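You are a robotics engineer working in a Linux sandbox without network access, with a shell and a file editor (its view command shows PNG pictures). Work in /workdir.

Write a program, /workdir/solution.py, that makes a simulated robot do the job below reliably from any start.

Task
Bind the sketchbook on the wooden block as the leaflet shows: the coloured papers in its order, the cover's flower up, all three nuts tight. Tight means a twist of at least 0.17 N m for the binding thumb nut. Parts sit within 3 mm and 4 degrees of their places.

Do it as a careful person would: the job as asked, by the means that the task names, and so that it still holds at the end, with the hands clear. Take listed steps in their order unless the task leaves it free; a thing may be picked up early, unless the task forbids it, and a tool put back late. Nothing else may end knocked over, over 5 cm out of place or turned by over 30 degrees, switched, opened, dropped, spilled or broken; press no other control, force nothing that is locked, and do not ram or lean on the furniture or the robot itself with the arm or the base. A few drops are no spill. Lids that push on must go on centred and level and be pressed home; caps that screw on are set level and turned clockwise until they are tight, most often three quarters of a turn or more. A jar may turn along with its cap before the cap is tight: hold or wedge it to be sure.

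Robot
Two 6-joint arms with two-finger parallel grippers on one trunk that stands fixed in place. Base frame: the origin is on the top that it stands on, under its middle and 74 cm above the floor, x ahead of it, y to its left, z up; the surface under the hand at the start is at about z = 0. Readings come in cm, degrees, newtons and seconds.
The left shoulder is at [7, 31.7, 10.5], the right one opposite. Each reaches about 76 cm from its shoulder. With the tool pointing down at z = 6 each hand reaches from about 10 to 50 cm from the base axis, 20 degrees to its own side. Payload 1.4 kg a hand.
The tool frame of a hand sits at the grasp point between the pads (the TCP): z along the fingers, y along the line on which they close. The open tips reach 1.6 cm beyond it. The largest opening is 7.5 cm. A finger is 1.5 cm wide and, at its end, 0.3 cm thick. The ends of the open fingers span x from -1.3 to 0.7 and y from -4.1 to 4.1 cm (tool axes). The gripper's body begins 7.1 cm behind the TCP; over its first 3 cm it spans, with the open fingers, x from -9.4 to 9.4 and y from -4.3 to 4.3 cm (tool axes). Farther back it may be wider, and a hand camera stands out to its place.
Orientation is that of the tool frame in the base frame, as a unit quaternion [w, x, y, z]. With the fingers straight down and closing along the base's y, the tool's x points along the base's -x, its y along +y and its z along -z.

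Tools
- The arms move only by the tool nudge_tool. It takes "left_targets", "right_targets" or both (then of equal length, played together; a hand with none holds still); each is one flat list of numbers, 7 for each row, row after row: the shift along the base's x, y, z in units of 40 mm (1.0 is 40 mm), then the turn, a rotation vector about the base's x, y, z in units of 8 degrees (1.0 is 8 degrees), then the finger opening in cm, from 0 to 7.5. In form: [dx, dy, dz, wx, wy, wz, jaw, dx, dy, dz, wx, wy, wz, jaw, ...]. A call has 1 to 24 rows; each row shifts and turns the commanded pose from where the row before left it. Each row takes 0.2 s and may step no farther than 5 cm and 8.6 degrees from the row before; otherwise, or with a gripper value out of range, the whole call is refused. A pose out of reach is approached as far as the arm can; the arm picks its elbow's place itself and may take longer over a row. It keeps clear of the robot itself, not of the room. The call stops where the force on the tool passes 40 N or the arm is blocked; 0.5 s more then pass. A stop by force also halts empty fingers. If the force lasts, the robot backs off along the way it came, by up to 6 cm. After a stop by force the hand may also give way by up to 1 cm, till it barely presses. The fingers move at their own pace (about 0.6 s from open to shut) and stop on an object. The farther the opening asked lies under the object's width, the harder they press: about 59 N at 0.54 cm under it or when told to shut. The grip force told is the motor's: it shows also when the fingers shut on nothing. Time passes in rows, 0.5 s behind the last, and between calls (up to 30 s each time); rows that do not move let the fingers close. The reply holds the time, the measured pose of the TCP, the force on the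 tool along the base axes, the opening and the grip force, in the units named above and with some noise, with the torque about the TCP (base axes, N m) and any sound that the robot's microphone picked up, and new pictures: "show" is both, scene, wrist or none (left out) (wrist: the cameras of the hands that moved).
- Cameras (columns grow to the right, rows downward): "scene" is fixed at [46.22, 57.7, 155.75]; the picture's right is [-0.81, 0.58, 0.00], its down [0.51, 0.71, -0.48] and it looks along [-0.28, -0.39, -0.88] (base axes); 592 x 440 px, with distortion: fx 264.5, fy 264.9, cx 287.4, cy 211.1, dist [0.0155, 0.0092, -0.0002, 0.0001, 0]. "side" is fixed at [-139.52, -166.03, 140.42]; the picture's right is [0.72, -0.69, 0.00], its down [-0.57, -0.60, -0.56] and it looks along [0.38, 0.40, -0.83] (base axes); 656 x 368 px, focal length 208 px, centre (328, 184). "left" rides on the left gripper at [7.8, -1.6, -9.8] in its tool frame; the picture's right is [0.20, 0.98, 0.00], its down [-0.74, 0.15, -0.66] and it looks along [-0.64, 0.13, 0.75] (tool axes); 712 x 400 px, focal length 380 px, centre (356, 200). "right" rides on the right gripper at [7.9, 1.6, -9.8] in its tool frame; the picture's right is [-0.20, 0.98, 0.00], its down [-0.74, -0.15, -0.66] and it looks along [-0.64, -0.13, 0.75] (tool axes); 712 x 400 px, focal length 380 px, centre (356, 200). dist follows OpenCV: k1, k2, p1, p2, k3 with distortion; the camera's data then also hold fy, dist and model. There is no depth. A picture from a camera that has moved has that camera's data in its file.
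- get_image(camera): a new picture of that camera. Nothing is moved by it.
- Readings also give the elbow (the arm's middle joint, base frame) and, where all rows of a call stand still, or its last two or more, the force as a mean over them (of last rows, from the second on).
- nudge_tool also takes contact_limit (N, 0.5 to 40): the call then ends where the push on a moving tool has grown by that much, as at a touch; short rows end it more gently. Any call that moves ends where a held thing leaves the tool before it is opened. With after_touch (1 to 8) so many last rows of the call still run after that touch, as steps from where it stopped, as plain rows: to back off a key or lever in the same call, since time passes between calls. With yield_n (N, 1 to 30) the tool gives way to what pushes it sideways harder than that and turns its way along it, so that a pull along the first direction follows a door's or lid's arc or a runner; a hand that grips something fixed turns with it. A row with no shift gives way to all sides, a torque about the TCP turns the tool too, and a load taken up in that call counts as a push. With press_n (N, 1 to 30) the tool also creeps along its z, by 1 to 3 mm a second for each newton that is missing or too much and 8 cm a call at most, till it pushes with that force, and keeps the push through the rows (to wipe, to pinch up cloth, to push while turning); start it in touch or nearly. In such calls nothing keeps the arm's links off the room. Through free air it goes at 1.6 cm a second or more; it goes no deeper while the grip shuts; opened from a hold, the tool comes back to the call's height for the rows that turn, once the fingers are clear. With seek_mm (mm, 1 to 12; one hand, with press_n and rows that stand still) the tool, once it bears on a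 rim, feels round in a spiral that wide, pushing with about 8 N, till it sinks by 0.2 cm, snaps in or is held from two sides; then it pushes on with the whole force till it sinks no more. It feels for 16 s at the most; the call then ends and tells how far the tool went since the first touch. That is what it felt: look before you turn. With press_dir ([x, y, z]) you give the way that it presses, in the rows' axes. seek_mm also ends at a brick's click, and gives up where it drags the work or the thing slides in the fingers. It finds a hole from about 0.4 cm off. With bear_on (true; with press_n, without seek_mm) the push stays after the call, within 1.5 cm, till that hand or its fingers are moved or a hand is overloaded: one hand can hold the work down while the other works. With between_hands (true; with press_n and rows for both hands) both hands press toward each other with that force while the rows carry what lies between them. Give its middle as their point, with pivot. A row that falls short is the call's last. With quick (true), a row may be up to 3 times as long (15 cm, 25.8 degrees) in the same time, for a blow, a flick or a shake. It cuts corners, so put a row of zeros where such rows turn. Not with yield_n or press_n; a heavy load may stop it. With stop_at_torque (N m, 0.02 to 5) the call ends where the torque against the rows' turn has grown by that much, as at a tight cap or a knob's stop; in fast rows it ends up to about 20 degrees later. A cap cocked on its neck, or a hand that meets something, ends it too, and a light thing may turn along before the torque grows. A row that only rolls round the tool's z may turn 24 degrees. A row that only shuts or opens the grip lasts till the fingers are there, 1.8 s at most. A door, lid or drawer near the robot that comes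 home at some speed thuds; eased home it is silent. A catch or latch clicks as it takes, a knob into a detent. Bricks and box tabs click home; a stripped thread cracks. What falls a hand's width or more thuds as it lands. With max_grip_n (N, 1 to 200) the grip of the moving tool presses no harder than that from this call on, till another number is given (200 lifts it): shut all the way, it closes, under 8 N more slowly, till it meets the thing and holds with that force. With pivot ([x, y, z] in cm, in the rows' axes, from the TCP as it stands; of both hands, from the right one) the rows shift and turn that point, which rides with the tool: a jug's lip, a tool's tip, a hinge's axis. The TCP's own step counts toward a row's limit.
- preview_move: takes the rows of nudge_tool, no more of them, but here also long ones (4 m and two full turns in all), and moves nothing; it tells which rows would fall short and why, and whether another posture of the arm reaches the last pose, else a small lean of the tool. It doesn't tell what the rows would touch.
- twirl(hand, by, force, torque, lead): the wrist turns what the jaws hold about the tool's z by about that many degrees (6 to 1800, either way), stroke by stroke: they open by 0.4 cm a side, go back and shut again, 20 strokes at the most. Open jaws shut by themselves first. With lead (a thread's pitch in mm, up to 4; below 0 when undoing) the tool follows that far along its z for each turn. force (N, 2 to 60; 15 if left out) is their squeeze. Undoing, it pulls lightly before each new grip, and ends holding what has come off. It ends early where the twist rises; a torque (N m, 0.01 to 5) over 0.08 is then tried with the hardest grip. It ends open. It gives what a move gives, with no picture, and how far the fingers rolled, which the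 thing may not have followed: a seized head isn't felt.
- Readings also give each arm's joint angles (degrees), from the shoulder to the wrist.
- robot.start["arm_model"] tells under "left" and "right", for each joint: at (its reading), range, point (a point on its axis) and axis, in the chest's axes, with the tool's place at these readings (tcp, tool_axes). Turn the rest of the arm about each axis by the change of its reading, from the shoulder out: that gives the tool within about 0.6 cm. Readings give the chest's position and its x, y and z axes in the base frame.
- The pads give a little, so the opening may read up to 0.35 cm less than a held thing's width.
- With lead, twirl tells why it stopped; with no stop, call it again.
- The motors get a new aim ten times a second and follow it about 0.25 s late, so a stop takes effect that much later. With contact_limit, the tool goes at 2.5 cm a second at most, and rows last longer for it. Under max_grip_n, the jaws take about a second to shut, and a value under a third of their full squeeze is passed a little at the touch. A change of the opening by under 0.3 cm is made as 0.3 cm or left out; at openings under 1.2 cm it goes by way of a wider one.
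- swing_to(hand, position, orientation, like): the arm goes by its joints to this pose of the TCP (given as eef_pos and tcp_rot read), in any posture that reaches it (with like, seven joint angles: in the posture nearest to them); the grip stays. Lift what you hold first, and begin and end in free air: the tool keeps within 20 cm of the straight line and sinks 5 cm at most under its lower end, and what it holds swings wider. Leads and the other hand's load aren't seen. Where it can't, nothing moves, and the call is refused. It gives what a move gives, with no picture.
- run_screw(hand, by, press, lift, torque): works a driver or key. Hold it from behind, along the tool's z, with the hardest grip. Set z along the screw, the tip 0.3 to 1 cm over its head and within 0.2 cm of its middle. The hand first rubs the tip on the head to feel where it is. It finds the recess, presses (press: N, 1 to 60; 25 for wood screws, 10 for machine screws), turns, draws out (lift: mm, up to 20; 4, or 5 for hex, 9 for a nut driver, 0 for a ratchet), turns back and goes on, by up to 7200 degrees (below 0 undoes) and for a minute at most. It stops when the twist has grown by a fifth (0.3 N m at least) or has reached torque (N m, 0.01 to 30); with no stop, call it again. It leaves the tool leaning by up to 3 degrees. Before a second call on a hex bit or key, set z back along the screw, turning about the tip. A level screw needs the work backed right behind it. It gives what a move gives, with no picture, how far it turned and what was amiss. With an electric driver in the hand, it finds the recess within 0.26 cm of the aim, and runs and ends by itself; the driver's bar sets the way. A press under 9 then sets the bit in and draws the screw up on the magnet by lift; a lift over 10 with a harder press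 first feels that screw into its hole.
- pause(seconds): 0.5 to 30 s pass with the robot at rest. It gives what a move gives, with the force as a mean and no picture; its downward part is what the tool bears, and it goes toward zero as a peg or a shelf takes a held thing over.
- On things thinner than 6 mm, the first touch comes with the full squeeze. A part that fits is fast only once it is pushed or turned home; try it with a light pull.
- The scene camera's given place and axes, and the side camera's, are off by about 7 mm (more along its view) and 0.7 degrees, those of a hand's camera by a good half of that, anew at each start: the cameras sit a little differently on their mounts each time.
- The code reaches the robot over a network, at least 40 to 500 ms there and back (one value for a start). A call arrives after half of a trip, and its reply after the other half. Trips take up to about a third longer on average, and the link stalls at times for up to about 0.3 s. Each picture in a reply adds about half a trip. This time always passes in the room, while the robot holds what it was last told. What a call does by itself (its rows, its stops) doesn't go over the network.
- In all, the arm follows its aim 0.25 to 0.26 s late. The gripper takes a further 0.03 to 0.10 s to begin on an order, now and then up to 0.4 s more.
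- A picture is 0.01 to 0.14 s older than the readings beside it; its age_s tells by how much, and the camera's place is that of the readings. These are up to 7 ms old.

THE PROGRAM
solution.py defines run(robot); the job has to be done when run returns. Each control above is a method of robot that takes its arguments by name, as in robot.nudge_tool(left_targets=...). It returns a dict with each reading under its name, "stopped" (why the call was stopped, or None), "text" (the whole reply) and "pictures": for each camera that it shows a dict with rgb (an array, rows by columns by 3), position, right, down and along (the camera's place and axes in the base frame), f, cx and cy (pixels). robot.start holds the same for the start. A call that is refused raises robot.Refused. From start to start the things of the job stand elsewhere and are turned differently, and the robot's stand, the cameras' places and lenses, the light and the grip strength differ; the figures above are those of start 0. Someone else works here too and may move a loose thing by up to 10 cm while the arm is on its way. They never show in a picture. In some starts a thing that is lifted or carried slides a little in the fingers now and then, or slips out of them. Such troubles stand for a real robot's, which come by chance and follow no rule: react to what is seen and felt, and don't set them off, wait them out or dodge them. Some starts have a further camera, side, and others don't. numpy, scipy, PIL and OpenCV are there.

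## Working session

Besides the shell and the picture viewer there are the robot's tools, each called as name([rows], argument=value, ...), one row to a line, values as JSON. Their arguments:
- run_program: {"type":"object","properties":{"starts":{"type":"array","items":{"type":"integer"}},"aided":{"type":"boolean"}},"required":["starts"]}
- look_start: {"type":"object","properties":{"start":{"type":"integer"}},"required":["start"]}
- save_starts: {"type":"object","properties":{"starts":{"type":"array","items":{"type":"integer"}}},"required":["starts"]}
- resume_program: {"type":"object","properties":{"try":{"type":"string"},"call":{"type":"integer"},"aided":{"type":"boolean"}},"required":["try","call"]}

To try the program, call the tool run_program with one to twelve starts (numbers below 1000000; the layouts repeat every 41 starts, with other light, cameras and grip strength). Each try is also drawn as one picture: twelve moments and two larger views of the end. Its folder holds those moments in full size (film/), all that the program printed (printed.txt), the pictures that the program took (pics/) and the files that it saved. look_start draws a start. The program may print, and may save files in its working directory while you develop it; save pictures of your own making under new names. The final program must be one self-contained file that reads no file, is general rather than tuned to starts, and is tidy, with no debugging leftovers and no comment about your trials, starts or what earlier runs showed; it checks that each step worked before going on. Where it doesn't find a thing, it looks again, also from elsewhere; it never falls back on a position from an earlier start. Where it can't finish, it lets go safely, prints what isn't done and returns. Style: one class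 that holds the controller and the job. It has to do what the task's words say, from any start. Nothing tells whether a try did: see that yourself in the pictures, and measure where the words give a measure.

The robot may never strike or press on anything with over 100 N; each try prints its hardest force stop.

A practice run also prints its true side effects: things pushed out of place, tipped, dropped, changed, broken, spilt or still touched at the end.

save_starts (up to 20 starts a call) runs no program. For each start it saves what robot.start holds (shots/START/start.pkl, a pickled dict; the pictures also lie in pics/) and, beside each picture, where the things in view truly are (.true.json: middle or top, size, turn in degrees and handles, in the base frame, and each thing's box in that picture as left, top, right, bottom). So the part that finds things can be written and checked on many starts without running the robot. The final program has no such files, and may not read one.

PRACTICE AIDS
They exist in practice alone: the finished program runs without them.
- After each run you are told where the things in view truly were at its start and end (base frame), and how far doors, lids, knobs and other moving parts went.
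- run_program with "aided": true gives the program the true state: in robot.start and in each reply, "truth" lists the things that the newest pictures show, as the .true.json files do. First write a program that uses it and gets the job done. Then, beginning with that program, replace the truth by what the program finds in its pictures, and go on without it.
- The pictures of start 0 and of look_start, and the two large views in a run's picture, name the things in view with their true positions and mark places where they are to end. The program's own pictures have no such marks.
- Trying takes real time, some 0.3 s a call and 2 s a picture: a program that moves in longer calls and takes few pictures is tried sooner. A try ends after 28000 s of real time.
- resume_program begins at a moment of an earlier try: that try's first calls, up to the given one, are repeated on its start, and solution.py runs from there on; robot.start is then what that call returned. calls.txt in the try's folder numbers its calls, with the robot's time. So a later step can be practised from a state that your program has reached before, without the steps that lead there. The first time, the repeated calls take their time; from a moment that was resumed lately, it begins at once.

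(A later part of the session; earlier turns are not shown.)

run_program(starts=[94,95,96,97,98,99,100,101,102,103,104,105], aided=true)

```text
start 94: the program ran to its end; ended at 1838 s after 1089 calls; force stops 0; side effects: none; picture: runs/022_start94/film.png
truly, at the start (base frame, cm): post bar middle [22.1, 58.6, 3.5], turned 139.0 degrees; back cover middle [37.8, 8.5, 6.8], turned 90.0 degrees; white paper block middle [41.8, 59.5, 6.8], turned 90.0 degrees; yellow paper block middle [45.8, 8.5, 6.8], turned 90.0 degrees; pink paper block middle [45.8, 59.5, 6.8], turned 90.0 degrees; blue paper block middle [33.8, 8.5, 6.8], turned 90.0 degrees; green paper block middle [37.8, 59.5, 6.8], turned 90.0 degrees; brown paper block middle [41.8, 8.5, 6.8], turned 90.0 degrees; front cover middle [33.8, 59.5, 6.8], turned 90.0 degrees; spine strip middle [25.5, 7.0, 2.2], turned -90.0 degrees; binding thumb nut middle [19.3, 49.4, 1.1], turned 113.0 degrees; binding thumb nut middle [15.3, 37.6, 0.6], turned -104.0 degrees; binding thumb nut middle [44.1, 47.1, 1.5], turned -167.0 degrees; yellow t-shirt middle [43.7, -21.0, 2.2], its own corners (two of the hem, then the upper outer ends) [[38.7, -23.3, 0.3], [44.1, -20.4, 0.2], [46.9, -27.2, 0.1], [39.3, -9.5, 0.1]], the middle of its top edge [48.2, -17.5, 0.2], 22% lying open; bookbinding board middle [35.0, 34.0, 2.0], turned -90.0 degrees; binding block middle [41.0, 34.0, 3.4], turned -90.0 degrees
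truly, at the end (base frame, cm): back cover middle [38.9, 34.0, 6.1], turned 90.0 degrees; white paper block middle [38.9, 34.0, 6.4], turned -90.0 degrees; yellow paper block middle [38.9, 34.1, 6.9], turned 90.0 degrees; pink paper block middle [39.0, 34.1, 7.3], turned -91.0 degrees; blue paper block middle [38.9, 34.2, 7.8], turned 89.0 degrees; green paper block middle [39.0, 34.1, 8.3], turned -91.0 degrees; brown paper block middle [39.0, 34.1, 8.8], turned 89.0 degrees; front cover middle [39.0, 34.1, 9.2], turned -91.0 degrees; spine strip middle [43.7, 34.1, 9.6], turned 89.0 degrees; binding thumb nut middle [43.8, 34.0, 10.4], turned -92.0 degrees; binding thumb nut middle [43.7, 28.8, 10.4], turned 5.0 degrees; binding thumb nut middle [43.8, 39.2, 10.4], turned -46.0 degrees; yellow t-shirt middle [43.7, -21.0, 2.2], its own corners (two of the hem, then the upper outer ends) [[38.7, -23.3, 0.3], [44.1, -20.4, 0.2], [46.9, -27.2, 0.1], [39.3, -9.5, 0.1]], the middle of its top edge [48.2, -17.5, 0.2], 22% lying open; bookbinding board middle [35.0, 34.0, 2.0], turned -90.0 degrees; binding block middle [41.0, 34.0, 3.4], turned -90.0 degrees
Trouble: the back cover slipped out of the left hand.
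Trouble: the yellow paper did not slip into its place.
Trouble: the nut 2 did not slip into its place.
Trouble: the nut 3 did not slip into its place.

start 95: the program ran to its end; ended at 984 s after 612 calls; force stops 0; side effects: none; picture: runs/022_start95/film.png
truly, at the start (base frame, cm): post bar middle [44.5, 43.9, 3.5], turned -95.0 degrees; back cover middle [32.8, 8.5, 6.8], turned 90.0 degrees; white paper block middle [36.8, 59.5, 6.8], turned 90.0 degrees; yellow paper block middle [40.8, 8.5, 6.8], turned 90.0 degrees; pink paper block middle [40.8, 59.5, 6.8], turned 90.0 degrees; blue paper block middle [28.8, 8.5, 6.8], turned 90.0 degrees; green paper block middle [32.8, 59.5, 6.8], turned 90.0 degrees; brown paper block middle [36.8, 8.5, 6.8], turned 90.0 degrees; front cover middle [28.8, 59.5, 6.8], turned 90.0 degrees; spine strip middle [20.5, 7.0, 2.2], turned -90.0 degrees; binding thumb nut middle [17.8, 62.7, 1.5], turned -115.0 degrees; binding thumb nut middle [10.6, 42.3, 0.6], turned -60.0 degrees; yellow t-shirt middle [38.7, -21.0, 2.2], its own corners (two of the hem, then the upper outer ends) [[33.7, -23.3, 0.3], [39.1, -20.4, 0.2], [41.9, -27.2, 0.1], [34.3, -9.5, 0.1]], the middle of its top edge [43.2, -17.5, 0.2], 22% lying open; bookbinding board middle [30.0, 34.0, 2.0], turned -90.0 degrees; binding block middle [36.0, 34.0, 3.4], turned -90.0 degrees
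truly, at the end (base frame, cm): post bar middle [38.8, 33.9, 8.1], turned -90.0 degrees; back cover middle [33.9, 34.0, 6.1], turned 90.0 degrees; white paper block middle [33.9, 34.0, 6.4], turned -90.0 degrees; yellow paper block middle [33.9, 34.0, 6.9], turned 90.0 degrees; pink paper block middle [33.9, 33.9, 7.4], turned -90.0 degrees; blue paper block middle [33.9, 33.9, 7.9], turned 90.0 degrees; green paper block middle [33.9, 34.0, 8.4], turned -90.0 degrees; brown paper block middle [33.9, 34.0, 8.9], turned 90.0 degrees; front cover middle [33.9, 34.0, 9.3], turned -90.0 degrees; spine strip middle [38.7, 34.0, 9.6], turned 90.0 degrees; binding thumb nut middle [38.8, 33.9, 10.5], turned -121.0 degrees; binding thumb nut middle [10.6, 42.3, 0.6], turned -60.0 degrees; bookbinding board middle [30.0, 34.0, 2.0], turned -90.0 degrees; yellow t-shirt middle [38.7, -21.0, 2.2], its own corners (two of the hem, then the upper outer ends) [[33.7, -23.3, 0.3], [39.1, -20.4, 0.2], [41.9, -27.2, 0.1], [34.3, -9.5, 0.1]], the middle of its top edge [43.2, -17.5, 0.2], 22% lying open; binding block middle [36.0, 34.0, 3.4], turned -90.0 degrees; bookbinding leaflet middle [57.0, 34.0, 13.3], turned -90.0 degrees
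Trouble: the left arm fell short.
Trouble: the left arm did not get to its place.
Trouble: the left arm did not get to its place.
Trouble: the left arm fell short.
Trouble: the left arm fell short.
Trouble: the left arm fell short.
Stopped, as the left arm fell short. Not done: nut 2, running down nut 2, nut 3, running down nut 3, tightening nut 1, tightening nut 2, tightening nut 3.

start 96: the program ran to its end; ended at 904 s after 538 calls; force stops 0; side effects: none; picture: runs/022_start96/film.png
truly, at the start (base frame, cm): post bar middle [18.6, 58.9, 3.5], turned -79.0 degrees; back cover middle [32.8, 8.5, 6.8], turned 90.0 degrees; white paper block middle [36.8, 59.5, 6.8], turned 90.0 degrees; yellow paper block middle [40.8, 8.5, 6.8], turned 90.0 degrees; pink paper block middle [40.8, 59.5, 6.8], turned 90.0 degrees; blue paper block middle [28.8, 8.5, 6.8], turned 90.0 degrees; green paper block middle [32.8, 59.5, 6.8], turned 90.0 degrees; brown paper block middle [36.8, 8.5, 6.8], turned 90.0 degrees; front cover middle [28.8, 59.5, 6.8], turned 90.0 degrees; spine strip middle [20.5, 7.0, 2.2], turned -90.0 degrees; binding block middle [36.0, 34.0, 3.4], turned -90.0 degrees; yellow t-shirt middle [38.7, -21.0, 2.2], its own corners (two of the hem, then the upper outer ends) [[33.7, -23.3, 0.3], [39.1, -20.4, 0.2], [41.9, -27.2, 0.1], [34.3, -9.5, 0.1]], the middle of its top edge [43.2, -17.5, 0.2], 22% lying open; bookbinding board middle [30.0, 34.0, 2.0], turned -90.0 degrees; bookbinding leaflet middle [57.0, 34.0, 13.3], turned -90.0 degrees; pantograph kit board middle [37.0, 17.0, -29.4], turned -90.0 degrees
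truly, at the end (base frame, cm): post bar middle [38.7, 33.9, 8.0], turned -90.0 degrees; back cover middle [33.9, 33.8, 6.1], turned 91.0 degrees; white paper block middle [33.9, 33.9, 6.4], turned -90.0 degrees; yellow paper block middle [33.8, 33.8, 6.9], turned 91.0 degrees; pink paper block middle [33.8, 33.8, 7.4], turned -90.0 degrees; blue paper block middle [33.9, 33.8, 7.9], turned 91.0 degrees; green paper block middle [33.9, 33.8, 8.4], turned -89.0 degrees; brown paper block middle [33.9, 33.9, 8.9], turned 90.0 degrees; front cover middle [33.8, 33.8, 9.3], turned -89.0 degrees; spine strip middle [38.6, 33.9, 9.7], turned 90.0 degrees; binding thumb nut middle [13.9, 29.7, 0.8], turned 73.0 degrees; binding thumb nut middle [22.3, 42.0, 1.5], turned 8.0 degrees; bookbinding board middle [30.0, 34.0, 2.0], turned -90.0 degrees; binding block middle [36.0, 34.0, 3.4], turned -90.0 degrees; yellow t-shirt middle [38.7, -21.0, 2.2], its own corners (two of the hem, then the upper outer ends) [[33.7, -23.3, 0.3], [39.1, -20.4, 0.2], [41.9, -27.2, 0.1], [34.3, -9.5, 0.1]], the middle of its top edge [43.2, -17.5, 0.2], 22% lying open; bookbinding leaflet middle [57.0, 34.0, 13.3], turned -90.0 degrees
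Trouble: the right arm fell short.
Trouble: no clear way for the right arm.
Trouble: the right arm fell short.
Trouble: no clear way for the right arm.
Trouble: there is no way to grasp the nut 1.
Trouble: there is no way to grasp the nut 1.
Trouble: there is no way to grasp the nut 1.
Traceback (most recent call last):
  File "/workdir/job.py", line 1699, in start_nut
    self.fetch(name, [on_tip @ shift(0, 0, 2), on_tip @ turn(z=STROKE_END - NUT_START)])
    ~~~~~~~~~~^^^^^^^^^^^^^^^^^^^^^^^^^^^^^^^^^^^^^^^^^^^^^^^^^^^^^^^^^^^^^^^^^^^^^^^^^^
  File "/workdir/job.py", line 1292, in fetch
    self.set_aside(name)
    ~~~~~~~~~~~~~~^^^^^^
  File "/workdir/job.py", line 1301, in set_aside
    raise self.Failed("there is no way to grasp the " + name)
job.Binder.Failed: there is no way to grasp the nut 1

During handling of the above exception, another exception occurred:

Traceback (most recent call last):
  File "/workdir/devrun.py", line 65, in attempt
    super().attempt(logged); s.mark(getattr(step,'args',[getattr(step,'__name__','')])[0])
    ~~~~~~~~~~~~~~~^^^^^^^^
  File "/workdir/job.py", line 1784, in attempt
    return step()
  File "/workdir/devrun.py", line 63, in logged
    if s.nt>7: raise Abort('troubles')
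               ^^^^^^^^^^^^^^^^^^^^^^^
devrun.Abort: troubles

start 97: the program ran to its end; ended at 1832 s after 1023 calls; force stops 0; side effects: none; picture: runs/022_start97/film.png
truly, at the start (base frame, cm): post bar middle [24.4, 56.0, 3.5], turned -34.0 degrees; back cover middle [37.8, 8.5, 6.8], turned 90.0 degrees; white paper block middle [41.8, 59.5, 6.8], turned 90.0 degrees; yellow paper block middle [45.8, 8.5, 6.8], turned 90.0 degrees; pink paper block middle [45.8, 59.5, 6.8], turned 90.0 degrees; blue paper block middle [33.8, 8.5, 6.8], turned 90.0 degrees; green paper block middle [37.8, 59.5, 6.8], turned 90.0 degrees; brown paper block middle [41.8, 8.5, 6.8], turned 90.0 degrees; front cover middle [33.8, 59.5, 6.8], turned 90.0 degrees; spine strip middle [25.5, 7.0, 2.2], turned -90.0 degrees; binding thumb nut middle [27.8, 39.1, 1.5], turned 91.0 degrees; binding thumb nut middle [23.8, 32.2, 1.5], turned 123.0 degrees; binding thumb nut middle [31.3, 29.7, 1.5], turned 25.0 degrees; yellow t-shirt middle [43.7, -21.0, 2.2], its own corners (two of the hem, then the upper outer ends) [[38.7, -23.3, 0.3], [44.1, -20.4, 0.2], [46.9, -27.2, 0.1], [39.3, -9.5, 0.1]], the middle of its top edge [48.2, -17.5, 0.2], 22% lying open; bookbinding board middle [35.0, 34.0, 2.0], turned -90.0 degrees; binding block middle [41.0, 34.0, 3.4], turned -90.0 degrees
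truly, at the end (base frame, cm): back cover middle [38.9, 33.9, 6.1], turned -90.0 degrees; white paper block middle [38.9, 33.8, 6.4], turned -90.0 degrees; yellow paper block middle [38.9, 33.9, 6.9], turned 90.0 degrees; pink paper block middle [38.9, 33.9, 7.3], turned -91.0 degrees; blue paper block middle [38.9, 33.9, 7.8], turned 89.0 degrees; green paper block middle [38.9, 33.9, 8.3], turned -91.0 degrees; brown paper block middle [38.9, 33.9, 8.8], turned 89.0 degrees; front cover middle [38.9, 33.9, 9.2], turned -91.0 degrees; spine strip middle [43.7, 34.0, 9.6], turned 89.0 degrees; binding thumb nut middle [43.8, 39.1, 10.4], turned 113.0 degrees; binding thumb nut middle [43.7, 33.9, 10.4], turned -37.0 degrees; binding thumb nut middle [43.7, 28.7, 10.4], turned -173.0 degrees; yellow t-shirt middle [43.7, -21.0, 2.2], its own corners (two of the hem, then the upper outer ends) [[38.7, -23.3, 0.3], [44.1, -20.4, 0.2], [46.9, -27.2, 0.1], [39.3, -9.5, 0.1]], the middle of its top edge [48.2, -17.5, 0.2], 22% lying open; bookbinding board middle [35.0, 34.0, 2.0], turned -90.0 degrees; binding block middle [41.0, 33.9, 3.4], turned -90.0 degrees
Trouble: the back cover slipped out of the left hand.
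Trouble: the back cover did not slip into its place.

start 98: the program ran to its end; ended at 1586 s after 910 calls; force stops 0; side effects: none; picture: runs/022_start98/film.png
truly, at the start (base frame, cm): post bar middle [23.7, 64.3, 3.5], turned -45.0 degrees; back cover middle [37.8, 8.5, 6.8], turned 90.0 degrees; white paper block middle [41.8, 59.5, 6.8], turned 90.0 degrees; yellow paper block middle [45.8, 8.5, 6.8], turned 90.0 degrees; pink paper block middle [45.8, 59.5, 6.8], turned 90.0 degrees; blue paper block middle [33.8, 8.5, 6.8], turned 90.0 degrees; green paper block middle [37.8, 59.5, 6.8], turned 90.0 degrees; brown paper block middle [41.8, 8.5, 6.8], turned 90.0 degrees; front cover middle [33.8, 59.5, 6.8], turned 90.0 degrees; spine strip middle [25.5, 7.0, 2.2], turned -90.0 degrees; binding thumb nut middle [27.8, 53.9, 1.5], turned -156.0 degrees; binding thumb nut middle [24.8, 30.0, 1.5], turned 151.0 degrees; binding thumb nut middle [25.7, 49.4, 1.5], turned -100.0 degrees; yellow t-shirt middle [43.7, -21.0, 2.2], its own corners (two of the hem, then the upper outer ends) [[38.7, -23.3, 0.3], [44.1, -20.4, 0.2], [46.9, -27.2, 0.1], [39.3, -9.5, 0.1]], the middle of its top edge [48.2, -17.5, 0.2], 22% lying open; bookbinding board middle [35.0, 34.0, 2.0], turned -90.0 degrees; binding block middle [41.0, 34.0, 3.4], turned -90.0 degrees
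truly, at the end (base frame, cm): back cover middle [38.9, 33.9, 6.1], turned 90.0 degrees; white paper block middle [38.9, 33.9, 6.4], turned -90.0 degrees; yellow paper block middle [38.9, 33.9, 6.9], turned 90.0 degrees; pink paper block middle [38.9, 34.0, 7.4], turned -91.0 degrees; blue paper block middle [38.9, 34.0, 7.9], turned 89.0 degrees; green paper block middle [38.9, 34.0, 8.3], turned -91.0 degrees; brown paper block middle [38.9, 34.0, 8.8], turned 89.0 degrees; front cover middle [38.9, 34.0, 9.2], turned -91.0 degrees; spine strip middle [43.7, 34.0, 9.6], turned 89.0 degrees; binding thumb nut middle [43.8, 39.1, 10.4], turned 15.0 degrees; binding thumb nut middle [43.6, 28.7, 10.4], turned -17.0 degrees; binding thumb nut middle [43.7, 33.9, 10.4], turned 71.0 degrees; yellow t-shirt middle [43.7, -21.0, 2.2], its own corners (two of the hem, then the upper outer ends) [[38.7, -23.3, 0.3], [44.1, -20.4, 0.2], [46.9, -27.2, 0.1], [39.3, -9.5, 0.1]], the middle of its top edge [48.2, -17.5, 0.2], 22% lying open; bookbinding board middle [35.0, 34.0, 2.0], turned -90.0 degrees; binding block middle [41.0, 34.0, 3.4], turned -90.0 degrees
Trouble: the left arm fell short.
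Trouble: the left arm fell short.

start 99: the program ran to its end; ended at 1938 s after 917 calls; force stops 0; side effects: none; picture: runs/022_start99/film.png
truly, at the start (base frame, cm): post bar middle [13.6, 71.6, 3.3], turned -123.0 degrees; back cover middle [32.8, 13.5, 6.8], turned 90.0 degrees; white paper block middle [36.8, 64.5, 6.8], turned 90.0 degrees; yellow paper block middle [40.8, 13.5, 6.8], turned 90.0 degrees; pink paper block middle [40.8, 64.5, 6.8], turned 90.0 degrees; blue paper block middle [28.8, 13.5, 6.8], turned 90.0 degrees; green paper block middle [32.8, 64.5, 6.8], turned 90.0 degrees; brown paper block middle [36.8, 13.5, 6.8], turned 90.0 degrees; front cover middle [28.8, 64.5, 6.8], turned 90.0 degrees; spine strip middle [20.5, 12.0, 2.2], turned -90.0 degrees; binding thumb nut middle [14.0, 52.5, 0.8], turned 169.0 degrees; binding thumb nut middle [24.2, 34.1, 1.5], turned 150.0 degrees; binding block middle [36.0, 39.0, 3.4], turned -90.0 degrees; bookbinding board middle [30.0, 39.0, 2.0], turned -90.0 degrees; yellow t-shirt middle [38.7, -16.0, 2.2], its own corners (two of the hem, then the upper outer ends) [[33.7, -18.3, 0.3], [39.1, -15.4, 0.2], [41.9, -22.2, 0.1], [34.3, -4.5, 0.1]], the middle of its top edge [43.2, -12.5, 0.2], 22% lying open; bookbinding leaflet middle [57.0, 39.0, 13.3], turned -90.0 degrees
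truly, at the end (base frame, cm): post bar middle [38.8, 39.0, 8.1], turned 89.0 degrees; back cover middle [34.0, 38.9, 6.1], turned 90.0 degrees; white paper block middle [34.0, 39.0, 6.4], turned -91.0 degrees; yellow paper block middle [34.0, 38.9, 6.9], turned 90.0 degrees; pink paper block middle [34.0, 39.0, 7.4], turned -91.0 degrees; blue paper block middle [34.0, 39.0, 7.8], turned 89.0 degrees; green paper block middle [34.1, 39.0, 8.3], turned -91.0 degrees; brown paper block middle [34.0, 39.0, 8.8], turned 89.0 degrees; front cover middle [34.1, 39.0, 9.2], turned -91.0 degrees; spine strip middle [38.9, 39.0, 9.6], turned 89.0 degrees; binding thumb nut middle [38.9, 44.2, 10.4], turned -112.0 degrees; binding thumb nut middle [38.9, 39.0, 10.4], turned 1.0 degrees; binding thumb nut middle [38.8, 33.8, 10.4], turned -86.0 degrees; bookbinding board middle [30.1, 38.9, 2.0], turned -90.0 degrees; binding block middle [36.1, 38.9, 3.4], turned -90.0 degrees; yellow t-shirt middle [38.7, -16.0, 2.2], its own corners (two of the hem, then the upper outer ends) [[33.7, -18.3, 0.3], [39.1, -15.4, 0.2], [41.9, -22.2, 0.1], [34.3, -4.5, 0.1]], the middle of its top edge [43.2, -12.5, 0.2], 22% lying open

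start 100: the program ran to its end; ended at 1520 s after 974 calls; force stops 0; side effects: none; picture: runs/022_start100/film.png
truly, at the start (base frame, cm): post bar middle [19.5, 60.2, 3.5], turned 12.0 degrees; back cover middle [32.8, 13.5, 6.8], turned 90.0 degrees; white paper block middle [36.8, 64.5, 6.8], turned 90.0 degrees; yellow paper block middle [40.8, 13.5, 6.8], turned 90.0 degrees; pink paper block middle [40.8, 64.5, 6.8], turned 90.0 degrees; blue paper block middle [28.8, 13.5, 6.8], turned 90.0 degrees; green paper block middle [32.8, 64.5, 6.8], turned 90.0 degrees; brown paper block middle [36.8, 13.5, 6.8], turned 90.0 degrees; front cover middle [28.8, 64.5, 6.8], turned 90.0 degrees; spine strip middle [20.5, 12.0, 2.2], turned -90.0 degrees; binding thumb nut middle [18.3, 44.5, 1.5], turned 16.0 degrees; binding block middle [36.0, 39.0, 3.4], turned -90.0 degrees; yellow t-shirt middle [38.7, -16.0, 2.2], its own corners (two of the hem, then the upper outer ends) [[33.7, -18.3, 0.3], [39.1, -15.4, 0.2], [41.9, -22.2, 0.1], [34.3, -4.5, 0.1]], the middle of its top edge [43.2, -12.5, 0.2], 22% lying open; bookbinding board middle [30.0, 39.0, 2.0], turned -90.0 degrees; bookbinding leaflet middle [57.0, 39.0, 13.3], turned -90.0 degrees
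truly, at the end (base frame, cm): post bar middle [38.8, 38.9, 8.0], turned -90.0 degrees; back cover middle [34.0, 38.8, 6.1], turned 91.0 degrees; white paper block middle [34.0, 38.8, 6.4], turned -90.0 degrees; yellow paper block middle [33.9, 38.8, 6.9], turned 91.0 degrees; pink paper block middle [33.9, 38.8, 7.4], turned -90.0 degrees; blue paper block middle [33.9, 38.8, 7.9], turned 91.0 degrees; green paper block middle [33.9, 38.8, 8.4], turned -90.0 degrees; brown paper block middle [34.0, 38.8, 8.9], turned -89.0 degrees; front cover middle [33.9, 38.8, 9.3], turned -89.0 degrees; spine strip middle [38.8, 38.9, 9.7], turned 90.0 degrees; binding thumb nut middle [24.5, 44.1, 1.5], turned -46.0 degrees; binding thumb nut middle [18.4, 44.4, 1.5], turned 17.0 degrees; binding thumb nut middle [19.0, 32.8, 1.5], turned 84.0 degrees; bookbinding board middle [30.1, 39.0, 2.0], turned -90.0 degrees; binding block middle [36.1, 39.0, 3.4], turned -90.0 degrees; yellow t-shirt middle [38.7, -16.0, 2.2], its own corners (two of the hem, then the upper outer ends) [[33.7, -18.3, 0.3], [39.1, -15.4, 0.2], [41.9, -22.2, 0.1], [34.3, -4.5, 0.1]], the middle of its top edge [43.2, -12.5, 0.2], 22% lying open
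Trouble: the right arm fell short.
Trouble: the brown paper slipped out of the left hand.
Trouble: the nut 1 could not be picked up.
Trouble: the nut 1 could not be picked up.
Trouble: the nut 1 could not be picked up.
Trouble: the nut 1 could not be picked up.
Trouble: the nut 1 could not be picked up.
Traceback (most recent call last):
  File "/workdir/devrun.py", line 60, in logged
    try: return step()
                ~~~~^^
  File "/workdir/job.py", line 1699, in start_nut
    self.fetch(name, [on_tip @ shift(0, 0, 2), on_tip @ turn(z=STROKE_END - NUT_START)])
    ~~~~~~~~~~^^^^^^^^^^^^^^^^^^^^^^^^^^^^^^^^^^^^^^^^^^^^^^^^^^^^^^^^^^^^^^^^^^^^^^^^^^
  File "/workdir/job.py", line 1294, in fetch
    raise self.Failed("the %s could not be picked up" % name)
job.Binder.Failed: the nut 1 could not be picked up

During handling of the above exception, another exception occurred:

Traceback (most recent call last):
  File "/workdir/devrun.py", line 65, in attempt
    super().attempt(logged); s.mark(getattr(step,'args',[getattr(step,'__name__','')])[0])
    ~~~~~~~~~~~~~~~^^^^^^^^
  File "/workdir/job.py", line 1784, in attempt
    return step()
  File "/workdir/devrun.py", line 63, in logged
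    if s.nt>7: raise Abort('troubles')
               ^^^^^^^^^^^^^^^^^^^^^^^
devrun.Abort: troubles

start 101: the program ran to its end; ended at 1520 s after 905 calls; force stops 0; side effects: none; picture: runs/022_start101/film.png
truly, at the start (base frame, cm): post bar middle [27.7, 51.1, 3.5], turned 110.0 degrees; back cover middle [37.8, 8.5, 6.8], turned 90.0 degrees; white paper block middle [41.8, 59.5, 6.8], turned 90.0 degrees; yellow paper block middle [45.8, 8.5, 6.8], turned 90.0 degrees; pink paper block middle [45.8, 59.5, 6.8], turned 90.0 degrees; blue paper block middle [33.8, 8.5, 6.8], turned 90.0 degrees; green paper block middle [37.8, 59.5, 6.8], turned 90.0 degrees; brown paper block middle [41.8, 8.5, 6.8], turned 90.0 degrees; front cover middle [33.8, 59.5, 6.8], turned 90.0 degrees; spine strip middle [25.5, 7.0, 2.2], turned -90.0 degrees; binding thumb nut middle [29.3, 66.3, 1.5], turned -85.0 degrees; yellow t-shirt middle [43.7, -21.0, 2.2], its own corners (two of the hem, then the upper outer ends) [[38.7, -23.3, 0.3], [44.1, -20.4, 0.2], [46.9, -27.2, 0.1], [39.3, -9.5, 0.1]], the middle of its top edge [48.2, -17.5, 0.2], 22% lying open; bookbinding board middle [35.0, 34.0, 2.0], turned -90.0 degrees; binding block middle [41.0, 34.0, 3.4], turned -90.0 degrees
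truly, at the end (base frame, cm): back cover middle [38.9, 33.9, 6.1], turned 90.0 degrees; white paper block middle [38.9, 33.9, 6.4], turned -90.0 degrees; yellow paper block middle [38.9, 33.9, 6.9], turned 90.0 degrees; pink paper block middle [38.9, 33.9, 7.3], turned -90.0 degrees; blue paper block middle [38.9, 33.9, 7.8], turned 90.0 degrees; green paper block middle [38.9, 33.9, 8.3], turned -91.0 degrees; brown paper block middle [38.9, 34.0, 8.8], turned 89.0 degrees; front cover middle [38.9, 34.0, 9.2], turned -91.0 degrees; spine strip middle [43.7, 33.9, 9.6], turned 89.0 degrees; binding thumb nut middle [43.7, 33.9, 10.4], turned 45.0 degrees; binding thumb nut middle [43.7, 28.7, 10.4], turned 135.0 degrees; binding thumb nut middle [43.8, 39.1, 10.4], turned -79.0 degrees; yellow t-shirt middle [43.7, -21.0, 2.2], its own corners (two of the hem, then the upper outer ends) [[38.7, -23.3, 0.3], [44.1, -20.4, 0.2], [46.9, -27.2, 0.1], [39.3, -9.5, 0.1]], the middle of its top edge [48.2, -17.5, 0.2], 22% lying open; bookbinding board middle [35.0, 34.0, 2.0], turned -90.0 degrees; binding block middle [41.0, 34.0, 3.4], turned -90.0 degrees

start 102: the program ran to its end; ended at 384 s after 140 calls; force stops 0; side effects: none; picture: runs/022_start102/film.png
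truly, at the start (base frame, cm): post bar middle [25.8, 58.1, 3.5], turned -64.0 degrees; back cover middle [37.8, 8.5, 6.8], turned 90.0 degrees; white paper block middle [41.8, 59.5, 6.8], turned 90.0 degrees; yellow paper block middle [45.8, 8.5, 6.8], turned 90.0 degrees; pink paper block middle [45.8, 59.5, 6.8], turned 90.0 degrees; blue paper block middle [33.8, 8.5, 6.8], turned 90.0 degrees; green paper block middle [37.8, 59.5, 6.8], turned 90.0 degrees; brown paper block middle [41.8, 8.5, 6.8], turned 90.0 degrees; front cover middle [33.8, 59.5, 6.8], turned 90.0 degrees; spine strip middle [25.5, 7.0, 2.2], turned -90.0 degrees; binding thumb nut middle [19.0, 55.2, 0.8], turned -91.0 degrees; yellow t-shirt middle [43.7, -21.0, 2.2], its own corners (two of the hem, then the upper outer ends) [[38.7, -23.3, 0.3], [44.1, -20.4, 0.2], [46.9, -27.2, 0.1], [39.3, -9.5, 0.1]], the middle of its top edge [48.2, -17.5, 0.2], 22% lying open; bookbinding board middle [35.0, 34.0, 2.0], turned -90.0 degrees; binding block middle [41.0, 34.0, 3.4], turned -90.0 degrees
truly, at the end (base frame, cm): post bar middle [43.7, 33.9, 8.0], turned -90.0 degrees; white paper block middle [41.8, 59.5, 6.8], turned 90.0 degrees; yellow paper block middle [45.8, 8.5, 6.8], turned 90.0 degrees; pink paper block middle [45.8, 59.5, 6.8], turned 90.0 degrees; blue paper block middle [33.8, 8.5, 6.8], turned 90.0 degrees; green paper block middle [37.8, 59.5, 6.8], turned 90.0 degrees; front cover middle [33.8, 59.5, 6.8], turned 90.0 degrees; spine strip middle [25.5, 7.0, 2.2], turned -90.0 degrees; binding thumb nut middle [48.9, 40.2, 1.5], turned 6.0 degrees; yellow t-shirt middle [43.7, -21.0, 2.2], its own corners (two of the hem, then the upper outer ends) [[38.7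, -23.3, 0.3], [44.1, -20.4, 0.2], [46.9, -27.2, 0.1], [39.3, -9.5, 0.1]], the middle of its top edge [48.2, -17.5, 0.2], 22% lying open; bookbinding board middle [35.0, 34.0, 2.0], turned -90.0 degrees; binding block middle [41.0, 34.0, 3.4], turned -90.0 degrees
Trouble: the nut 3 was not where it had been.
Trouble: the nut 3 was not where it had been.
Trouble: the nut 3 was not where it had been.
Trouble: the nut 3 was not where it had been.
Trouble: the nut 3 was not where it had been.
Trouble: the nut 3 was not where it had been.
Stopped, as the nut 3 was not where it had been. Not done: clearing the nuts, back cover, white paper, yellow paper, pink paper, blue paper, green paper, brown paper, front cover, spine strip, nut 1, running down nut 1, nut 2, running down nut 2, nut 3, running down nut 3, tightening nut 1, tightening nut 2, tightening nut 3.

start 103: the program ran to its end; ended at 1874 s after 984 calls; force stops 0; side effects: none; picture: runs/022_start103/film.png
truly, at the start (base frame, cm): post bar middle [14.9, 53.7, 0.6], turned 101.0 degrees; back cover middle [37.8, 8.5, 6.8], turned 90.0 degrees; white paper block middle [41.8, 59.5, 6.8], turned 90.0 degrees; yellow paper block middle [45.8, 8.5, 6.8], turned 90.0 degrees; pink paper block middle [45.8, 59.5, 6.8], turned 90.0 degrees; blue paper block middle [33.8, 8.5, 6.8], turned 90.0 degrees; green paper block middle [37.8, 59.5, 6.8], turned 90.0 degrees; brown paper block middle [41.8, 8.5, 6.8], turned 90.0 degrees; front cover middle [33.8, 59.5, 6.8], turned 90.0 degrees; spine strip middle [25.5, 7.0, 2.2], turned -90.0 degrees; binding thumb nut middle [27.5, 42.6, 1.5], turned -99.0 degrees; binding thumb nut middle [15.3, 33.5, 0.6], turned -152.0 degrees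; binding thumb nut middle [28.4, 31.9, 1.5], turned 104.0 degrees; yellow t-shirt middle [43.7, -21.0, 2.2], its own corners (two of the hem, then the upper outer ends) [[38.7, -23.3, 0.3], [44.1, -20.4, 0.2], [46.9, -27.2, 0.1], [39.3, -9.5, 0.1]], the middle of its top edge [48.2, -17.5, 0.2], 22% lying open; bookbinding board middle [35.0, 34.0, 2.0], turned -90.0 degrees; binding block middle [41.0, 34.0, 3.4], turned -90.0 degrees
truly, at the end (base frame, cm): back cover middle [38.9, 34.0, 6.1], turned 90.0 degrees; white paper block middle [38.9, 33.9, 6.4], turned -90.0 degrees; yellow paper block middle [38.9, 34.0, 6.9], turned 90.0 degrees; pink paper block middle [38.9, 34.0, 7.3], turned -90.0 degrees; blue paper block middle [38.9, 34.0, 7.8], turned 90.0 degrees; green paper block middle [38.9, 34.0, 8.3], turned -90.0 degrees; brown paper block middle [38.9, 34.0, 8.8], turned 89.0 degrees; front cover middle [38.9, 34.0, 9.2], turned -91.0 degrees; spine strip middle [43.7, 34.0, 9.6], turned 90.0 degrees; binding thumb nut middle [43.8, 39.1, 10.4], turned 44.0 degrees; binding thumb nut middle [43.7, 28.7, 10.4], turned 61.0 degrees; binding thumb nut middle [43.7, 33.9, 10.4], turned -75.0 degrees; yellow t-shirt middle [43.7, -21.0, 2.2], its own corners (two of the hem, then the upper outer ends) [[38.7, -23.3, 0.3], [44.1, -20.4, 0.2], [46.9, -27.2, 0.1], [39.3, -9.5, 0.1]], the middle of its top edge [48.2, -17.5, 0.2], 22% lying open; bookbinding board middle [35.0, 34.0, 2.0], turned -90.0 degrees; binding block middle [41.0, 34.0, 3.4], turned -90.0 degrees
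Trouble: the strip slipped out of the left hand.

start 104: the program ran to its end; ended at 1586 s after 959 calls; force stops 0; side effects: none; picture: runs/022_start104/film.png
truly, at the start (base frame, cm): post bar middle [30.1, 48.5, 3.5], turned 172.0 degrees; back cover middle [37.8, 8.5, 6.8], turned 90.0 degrees; white paper block middle [41.8, 59.5, 6.8], turned 90.0 degrees; yellow paper block middle [45.8, 8.5, 6.8], turned 90.0 degrees; pink paper block middle [45.8, 59.5, 6.8], turned 90.0 degrees; blue paper block middle [33.8, 8.5, 6.8], turned 90.0 degrees; green paper block middle [37.8, 59.5, 6.8], turned 90.0 degrees; brown paper block middle [41.8, 8.5, 6.8], turned 90.0 degrees; front cover middle [33.8, 59.5, 6.8], turned 90.0 degrees; spine strip middle [25.5, 7.0, 2.2], turned -90.0 degrees; binding thumb nut middle [15.9, 34.9, 0.6], turned 103.0 degrees; binding thumb nut middle [28.0, 30.5, 1.5], turned 97.0 degrees; yellow t-shirt middle [43.7, -21.0, 2.2], its own corners (two of the hem, then the upper outer ends) [[38.7, -23.3, 0.3], [44.1, -20.4, 0.2], [46.9, -27.2, 0.1], [39.3, -9.5, 0.1]], the middle of its top edge [48.2, -17.5, 0.2], 22% lying open; bookbinding board middle [35.0, 34.0, 2.0], turned -90.0 degrees; binding block middle [41.0, 34.0, 3.4], turned -90.0 degrees
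truly, at the end (base frame, cm): back cover middle [38.9, 33.8, 6.1], turned 90.0 degrees; white paper block middle [38.9, 33.9, 6.4], turned -91.0 degrees; yellow paper block middle [38.9, 33.9, 6.9], turned 89.0 degrees; pink paper block middle [38.9, 33.9, 7.4], turned -91.0 degrees; blue paper block middle [39.0, 33.9, 7.8], turned 89.0 degrees; green paper block middle [39.0, 33.9, 8.3], turned -91.0 degrees; brown paper block middle [39.0, 33.9, 8.8], turned 89.0 degrees; front cover middle [39.0, 34.0, 9.2], turned -91.0 degrees; spine strip middle [43.7, 34.0, 9.6], turned 89.0 degrees; binding thumb nut middle [43.8, 39.1, 10.4], turned 133.0 degrees; binding thumb nut middle [43.7, 28.7, 10.4], turned 107.0 degrees; binding thumb nut middle [43.8, 33.9, 10.4], turned 119.0 degrees; yellow t-shirt middle [43.7, -21.0, 2.2], its own corners (two of the hem, then the upper outer ends) [[38.7, -23.3, 0.3], [44.1, -20.4, 0.2], [46.9, -27.2, 0.1], [39.3, -9.5, 0.1]], the middle of its top edge [48.2, -17.5, 0.2], 22% lying open; bookbinding board middle [35.0, 34.0, 2.0], turned -90.0 degrees; binding block middle [41.0, 33.9, 3.4], turned -90.0 degrees

start 105: the program ran to its end; ended at 1601 s after 866 calls; force stops 0; side effects: none; picture: runs/022_start105/film.png
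truly, at the start (base frame, cm): post bar middle [17.5, 54.4, 3.5], turned -177.0 degrees; back cover middle [32.8, 13.5, 6.8], turned 90.0 degrees; white paper block middle [36.8, 64.5, 6.8], turned 90.0 degrees; yellow paper block middle [40.8, 13.5, 6.8], turned 90.0 degrees; pink paper block middle [40.8, 64.5, 6.8], turned 90.0 degrees; blue paper block middle [28.8, 13.5, 6.8], turned 90.0 degrees; green paper block middle [32.8, 64.5, 6.8], turned 90.0 degrees; brown paper block middle [36.8, 13.5, 6.8], turned 90.0 degrees; front cover middle [28.8, 64.5, 6.8], turned 90.0 degrees; spine strip middle [20.5, 12.0, 2.2], turned -90.0 degrees; binding thumb nut middle [20.7, 32.3, 1.5], turned -64.0 degrees; binding thumb nut middle [26.3, 3.1, 1.5], turned -150.0 degrees; binding block middle [36.0, 39.0, 3.4], turned -90.0 degrees; yellow t-shirt middle [38.7, -16.0, 2.2], its own corners (two of the hem, then the upper outer ends) [[33.7, -18.3, 0.3], [39.1, -15.4, 0.2], [41.9, -22.2, 0.1], [34.3, -4.5, 0.1]], the middle of its top edge [43.2, -12.5, 0.2], 22% lying open; bookbinding board middle [30.0, 39.0, 2.0], turned -90.0 degrees; bookbinding leaflet middle [56.5, 38.0, 13.3], turned -90.0 degrees
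truly, at the end (base frame, cm): post bar middle [38.7, 38.9, 8.1], turned 89.0 degrees; back cover middle [33.8, 38.9, 6.1], turned 89.0 degrees; white paper block middle [33.8, 38.9, 6.4], turned -91.0 degrees; yellow paper block middle [33.9, 39.0, 6.9], turned 89.0 degrees; pink paper block middle [33.9, 39.0, 7.3], turned -91.0 degrees; blue paper block middle [33.9, 39.0, 7.8], turned 89.0 degrees; green paper block middle [33.9, 39.0, 8.3], turned -91.0 degrees; brown paper block middle [33.9, 39.0, 8.8], turned 89.0 degrees; front cover middle [33.9, 39.0, 9.2], turned -91.0 degrees; spine strip middle [38.7, 39.0, 9.6], turned 89.0 degrees; binding thumb nut middle [38.8, 44.1, 10.4], turned 136.0 degrees; binding thumb nut middle [38.7, 38.9, 10.4], turned 50.0 degrees; binding thumb nut middle [38.7, 33.7, 10.4], turned 49.0 degrees; bookbinding board middle [30.0, 39.0, 2.0], turned -90.0 degrees; yellow t-shirt middle [38.7, -16.0, 2.2], its own corners (two of the hem, then the upper outer ends) [[33.7, -18.3, 0.3], [39.1, -15.4, 0.2], [41.9, -22.2, 0.1], [34.3, -4.5, 0.1]], the middle of its top edge [43.2, -12.5, 0.2], 22% lying open; binding block middle [36.0, 39.0, 3.4], turned -90.0 degrees
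```

```bash
cd /workdir && cat lg.py && for s in 94 95 96 97 98 99 100 101 102 103 104 105; do echo == $s; grep -a -E "TROUBLE|detect|BOARD|PINCH" runs/022_start$s/dev.log | cut -c1-230 | head -14; done
```

```text
import sys,re
run,a,b=sys.argv[1],int(sys.argv[2]),int(sys.argv[3]); w=int(sys.argv[4]) if len(sys.argv)>4 else 230
for l in open('runs/%s/dev.log'%run):
    try: n=int(l[:4].split()[0])
    except Exception: continue
    l=re.sub(r'''["'](left|right) joints allow[^]]*\]["']''','',l.rstrip())
    if a<=n<=b and not l.endswith('None []'): print(re.sub(r'  +',' ',l)[:w])
== 94
 25 detect 12 11s [('bar', '[-18.94 24.61 1.33 | 0.36 -0.19 49.53]')] 
 25 detect 12 4s [('nut 1', '[-21.76 15.39 1.05 | 81.84 8.73 -156.91]'), ('nut 2', '[-25.69 3.56 0.56 | 0.00 0.00 0.00]'), ('nut 3', '[3.10 13.10 1.47 | 0.00 0.00 0.00]')]  truth [ 3.1 13.1  1.5] y-167 t0
 79 TROUBLE the back cover slipped out of the left hand
 89 detect back cover 4 4s [-3.87 -21.21 8.59 | 72.51 9.71 149.77]  truth [ -3.8 -21.2   8.6] y81 t128
 89 PINCH 2.2 (4.6 -5.3 a180 f1) pitch 0
284 TROUBLE the yellow paper did not slip into its place
619 detect 2 1s [('nut 1', '[-21.76 15.37 1.07 | 80.66 5.42 -158.88]')]  truth [-21.7  15.4   1. ] y112 t49 [-25.7   3.6   0.6] y-104 t0 [ 3.1 13.1  1.5] y-167 t0
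760 TROUBLE the nut 2 did not slip into its place
886 TROUBLE the nut 3 did not slip into its place
== 95
 25 detect 12 12s [('bar', '[8.51 9.92 1.24 | 0.06 0.13 174.74]')]  truth [8.5 9.9 3.5] y-95 t0
 25 detect 12 3s [('nut 1', '[-18.21 28.67 1.57 | 0.00 0.00 0.00]'), ('nut 2', '[-25.47 8.27 0.61 | 0.00 0.00 0.00]'), ('nut 3', '[-11.24 -27.75 1.48 | 0.00 0.00 0.00]')] 
590 TROUBLE the left arm fell short
594 TROUBLE the left arm did not get to its place
598 TROUBLE the left arm did not get to its place
602 TROUBLE the left arm fell short
607 TROUBLE the left arm fell short
611 TROUBLE the left arm fell short
== 96
 25 detect 12 13s [('bar', '[-17.41 24.91 1.40 | 0.22 -0.17 10.94]')]  truth [-17.4  24.9   3.5] y-79 t0
 25 detect 12 4s [('nut 1', '[-22.14 -4.57 0.86 | 42.76 27.99 -167.99]'), ('nut 2', '[-13.73 8.04 1.52 | 0.00 0.00 0.00]'), ('nut 3', '[-22.23 10.81 0.73 | 0.00 0.00 0.00]')] 
125 TROUBLE the right arm fell short
153 TROUBLE no clear way for the right arm
178 TROUBLE the right arm fell short
256 TROUBLE no clear way for the right arm
517 TROUBLE there is no way to grasp the nut 1
524 detect 2 1s [('nut 1', '[-22.11 -4.32 0.84 | -37.58 2.26 175.67]')]  truth [-22.1  -4.3   0.8] y73 t22 [-13.7   8.    1.5] y8 t0
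524 TROUBLE there is no way to grasp the nut 1
531 detect 2 1s [('nut 1', '[-22.11 -4.32 0.82 | -37.58 1.98 175.71]')]  truth [-22.1  -4.3   0.8] y73 t22 [-13.7   8.    1.5] y8 t0
531 TROUBLE there is no way to grasp the nut 1
538 detect 2 1s [('nut 1', '[-22.21 -4.49 0.44 | -1.32 -22.03 -0.00]')]  truth [-22.1  -4.3   0.8] y73 t22 [-13.7   8.    1.5] y8 t0
538 TROUBLE there is no way to grasp the nut 1
== 97
 25 detect 12 11s [('bar', '[-16.63 22.03 1.37 | 0.47 -0.24 56.31]')]  truth [-16.6  22.    3.5] y-34 t0
 25 detect 12 3s [('nut 1', '[-17.23 -1.79 1.50 | 0.00 0.00 0.00]'), ('nut 2', '[-9.73 -4.31 1.53 | 0.00 0.00 0.00]'), ('nut 3', '[-13.24 5.13 1.51 | 0.00 0.00 0.00]')]  truth [-9.7 -4.3  1.5] y25 t0
 98 TROUBLE the back cover slipped out of the left hand
111 detect back cover 4 4s [-1.01 -14.38 7.20 | 122.99 2.92 1.63]  truth [ -1.  -14.4   7.2] y93 t57
111 PINCH 2.2 (-1.0 7.0 a-45 f1) pitch 0
191 TROUBLE the back cover did not slip into its place
706 detect 2 1s [('nut 2', '[-16.39 10.95 1.27 | 0.00 0.00 0.00]')]  truth [-13.2   5.1   1.5] y91 t0 [-16.3  11.    1.5] y95 t0
== 98
 25 detect 12 11s [('bar', '[-17.31 30.34 1.33 | 0.13 -0.08 44.72]')]  truth [-17.3  30.3   3.5] y-45 t0
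 25 detect 12 4s [('nut 1', '[-15.32 15.42 1.53 | 0.00 0.00 0.00]'), ('nut 2', '[-16.21 -3.99 1.49 | 0.00 0.00 0.00]'), ('nut 3', '[-13.23 19.93 1.51 | 0.00 0.00 0.00]')]  truth [-16.2  -4.    1.5] y151 t0 [-15.3  15.4   1.5] y-10
867 TROUBLE the left arm fell short
876 TROUBLE the left arm fell short
== 99
 25 detect 12 11s [('bar', '[-22.02 32.67 1.11 | -10.77 -4.67 146.25]')]  truth [-22.4  32.6   3.3] y-123 t10
 25 detect 12 4s [('nut 1', '[-19.32 -4.61 1.47 | 0.00 0.00 0.00]'), ('nut 2', '[-11.83 -4.89 1.49 | 0.00 0.00 0.00]'), ('nut 3', '[-21.99 13.49 0.86 | 0.22 -24.08 -0.04]')]  truth [-22.   13.5   0.8] y169 t23 [-11.8  -4.9   1.5] 
== 100
 25 detect 12 12s [('bar', '[-16.52 21.18 1.37 | 0.10 0.01 101.90]')]  truth [-16.5  21.2   3.5] y12 t0
 25 detect 12 4s [('nut 1', '[-11.63 5.22 1.51 | 0.00 0.00 0.00]'), ('nut 2', '[-17.70 5.52 1.53 | 0.00 0.00 0.00]'), ('nut 3', '[-9.35 0.21 1.51 | 0.00 0.00 0.00]')]  truth [-17.7   5.5   1.5] y16 t0
230 TROUBLE the right arm fell short
381 TROUBLE the brown paper slipped out of the left hand
392 detect brown paper 4 4s [0.88 -24.60 6.80 | 0.23 -90.02 0.14]  truth [  1.  -24.6   6.8] y90 t90
392 PINCH 2.2 (4.6 -2.1 a-165 f0) pitch 0
564 detect 2 1s [('nut 1', '[-11.47 5.19 1.22 | 0.00 0.00 0.00]')]  truth [-11.5   5.1   1.5] y-46 t0 [-17.6   5.4   1.5] y17 t0 [-17.   -6.2   1.5] y84 t0
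575 detect 2 1s [('nut 1', None)]  truth [-11.5   5.1   1.5] y-46 t0 [-17.6   5.4   1.5] y17 t0 [-17.   -6.2   1.5] y84 t0
577 detect 3 1s [('nut 1', '[-11.52 5.19 1.51 | 0.00 0.00 0.00]')]  truth [-11.5   5.1   1.5] y-46 t0 [-17.6   5.4   1.5] y17 t0
589 detect 2 1s [('nut 1', '[-11.47 5.20 1.21 | 0.00 0.00 0.00]')]  truth [-11.5   5.1   1.5] y-46 t0 [-17.6   5.4   1.5] y17 t0 [-17.   -6.2   1.5] y84 t0
600 detect 2 1s [('nut 1', None)]  truth [-11.5   5.1   1.5] y-46 t0 [-17.6   5.4   1.5] y17 t0 [-17.   -6.2   1.5] y84 t0
602 detect 3 1s [('nut 1', '[-11.54 5.21 1.48 | 0.00 0.00 0.00]')]  truth [-11.5   5.1   1.5] y-46 t0 [-17.6   5.4   1.5] y17 t0
613 detect 2 1s [('nut 1', '[-11.64 5.24 1.32 | 0.00 0.00 0.00]')]  truth [-11.5   5.1   1.5] y-46 t0 [-17.6   5.4   1.5] y17 t0 [-17.   -6.2   1.5] y84 t0
619 TROUBLE the nut 1 could not be picked up
== 101
 25 detect 12 12s [('bar', '[-13.34 17.11 1.32 | 0.05 0.29 20.06]')]  truth [-13.3  17.1   3.5] y110 t0
 25 detect 12 4s [('nut 1', '[-11.74 32.27 1.59 | 0.00 0.00 0.00]'), ('nut 2', '[10.20 19.31 1.10 | -0.87 33.24 0.21]'), ('nut 3', '[-13.53 -16.19 1.49 | 0.00 0.00 0.00]')]  truth [-11.7  32.3   1.5] y-85 t0
589 detect 2 1s [('nut 2', None)]  truth [ 2.7 -0.1 10.5] y-92 t0
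592 detect 3 1s [('nut 2', None)] 
596 detect 5 2s [('nut 2', None)] 
605 detect 9 3s [('nut 2', '[-22.31 -12.11 0.80 | 0.00 0.00 0.00]')] 
== 102
 25 detect 12 12s [('bar', '[-15.23 24.11 1.35 | 0.19 0.14 26.26]')]  truth [-15.2  24.1   3.5] y-64 t0
 25 detect 12 4s [('nut 1', '[-22.02 21.20 0.72 | -0.87 -21.58 0.00]'), ('nut 2', '[-24.69 -5.05 0.59 | 0.00 0.00 0.00]'), ('nut 3', '[7.87 6.21 1.57 | 0.00 0.00 0.00]')] 
 78 detect 2 1s [('nut 3', '[7.92 6.23 1.47 | 0.00 0.00 0.00]')]  truth [7.9 6.2 1.5] y6 t0
 78 TROUBLE the nut 3 was not where it had been
 89 detect 2 1s [('nut 3', '[7.89 6.21 1.52 | 0.00 0.00 0.00]')]  truth [7.9 6.2 1.5] y6 t0
 89 TROUBLE the nut 3 was not where it had been
101 detect 2 1s [('nut 3', '[7.85 6.19 1.58 | 0.00 0.00 0.00]')]  truth [7.9 6.2 1.5] y6 t0
101 TROUBLE the nut 3 was not where it had been
114 detect 2 1s [('nut 3', '[7.91 6.22 1.53 | 0.00 0.00 0.00]')]  truth [7.9 6.2 1.5] y6 t0
114 TROUBLE the nut 3 was not where it had been
124 detect 2 1s [('nut 3', '[7.89 6.20 1.54 | 0.00 0.00 0.00]')]  truth [-22.   21.2   0.8] y-91 t22 [-24.7  -5.    0.6] y-106 t0 [7.9 6.2 1.5] y6 t0
124 TROUBLE the nut 3 was not where it had been
139 detect 2 1s [('nut 3', '[7.93 6.26 1.48 | 0.00 0.00 0.00]')]  truth [7.9 6.2 1.5] y6 t0
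139 TROUBLE the nut 3 was not where it had been
== 103
 25 detect 12 31s [('bar', '[-23.95 20.16 0.72 | 126.66 12.11 -115.25]')]  truth [-26.1  19.7   0.6] y101 t96
 25 detect 12 3s [('nut 1', '[-12.64 -2.10 1.53 | 0.00 0.00 0.00]'), ('nut 2', '[-25.70 -0.55 0.55 | 0.00 0.00 0.00]'), ('nut 3', '[-13.53 8.64 1.48 | 0.00 0.00 0.00]')]  truth [-13.5   8.6   1.5] y-99 t0 [-25.7  -0.5   0.6] y-152
507 TROUBLE the strip slipped out of the left hand
517 detect 2 2s [('strip', '[-0.95 -23.08 4.19 | 1.57 -0.50 176.46]')]  truth [ -0.9 -23.1   4.2] y-94 t0
== 104
 25 detect 12 10s [('bar', '[-10.90 14.52 1.35 | -0.19 -0.16 81.75]')]  truth [-10.9  14.5   3.5] y172 t0
 25 detect 12 3s [('nut 1', '[-13.04 -3.52 1.54 | 0.00 0.00 0.00]'), ('nut 2', '[-25.10 0.93 0.52 | 0.00 0.00 0.00]'), ('nut 3', None)]  truth [-25.1   0.9   0.6] y103 t0 [-13.   -3.5   1.5] y97 t0
737 detect 2 1s [('nut 3', '[6.04 35.43 1.52 | 0.00 0.00 0.00]')]  truth [ 6.  35.4  1.5] y4 t0 [ 2.8 -5.3 10.4] y-127 t0 [ 2.8 -0.1 10.5] y-6 t0
== 105
 25 detect 12 11s [('bar', '[-18.54 15.40 1.33 | 0.76 0.06 92.67]')]  truth [-18.5  15.4   3.5] y-177 t0
 25 detect 12 4s [('nut 1', '[-15.92 0.59 1.49 | 0.00 0.00 0.00]'), ('nut 2', '[-9.77 -35.90 1.48 | 0.00 0.00 0.00]'), ('nut 3', '[-15.32 -6.69 1.48 | 0.00 0.00 0.00]')]  truth [-15.3  -6.7   1.5] y-64 t0 [ -9.7 -35.9   1.5] y-150
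```

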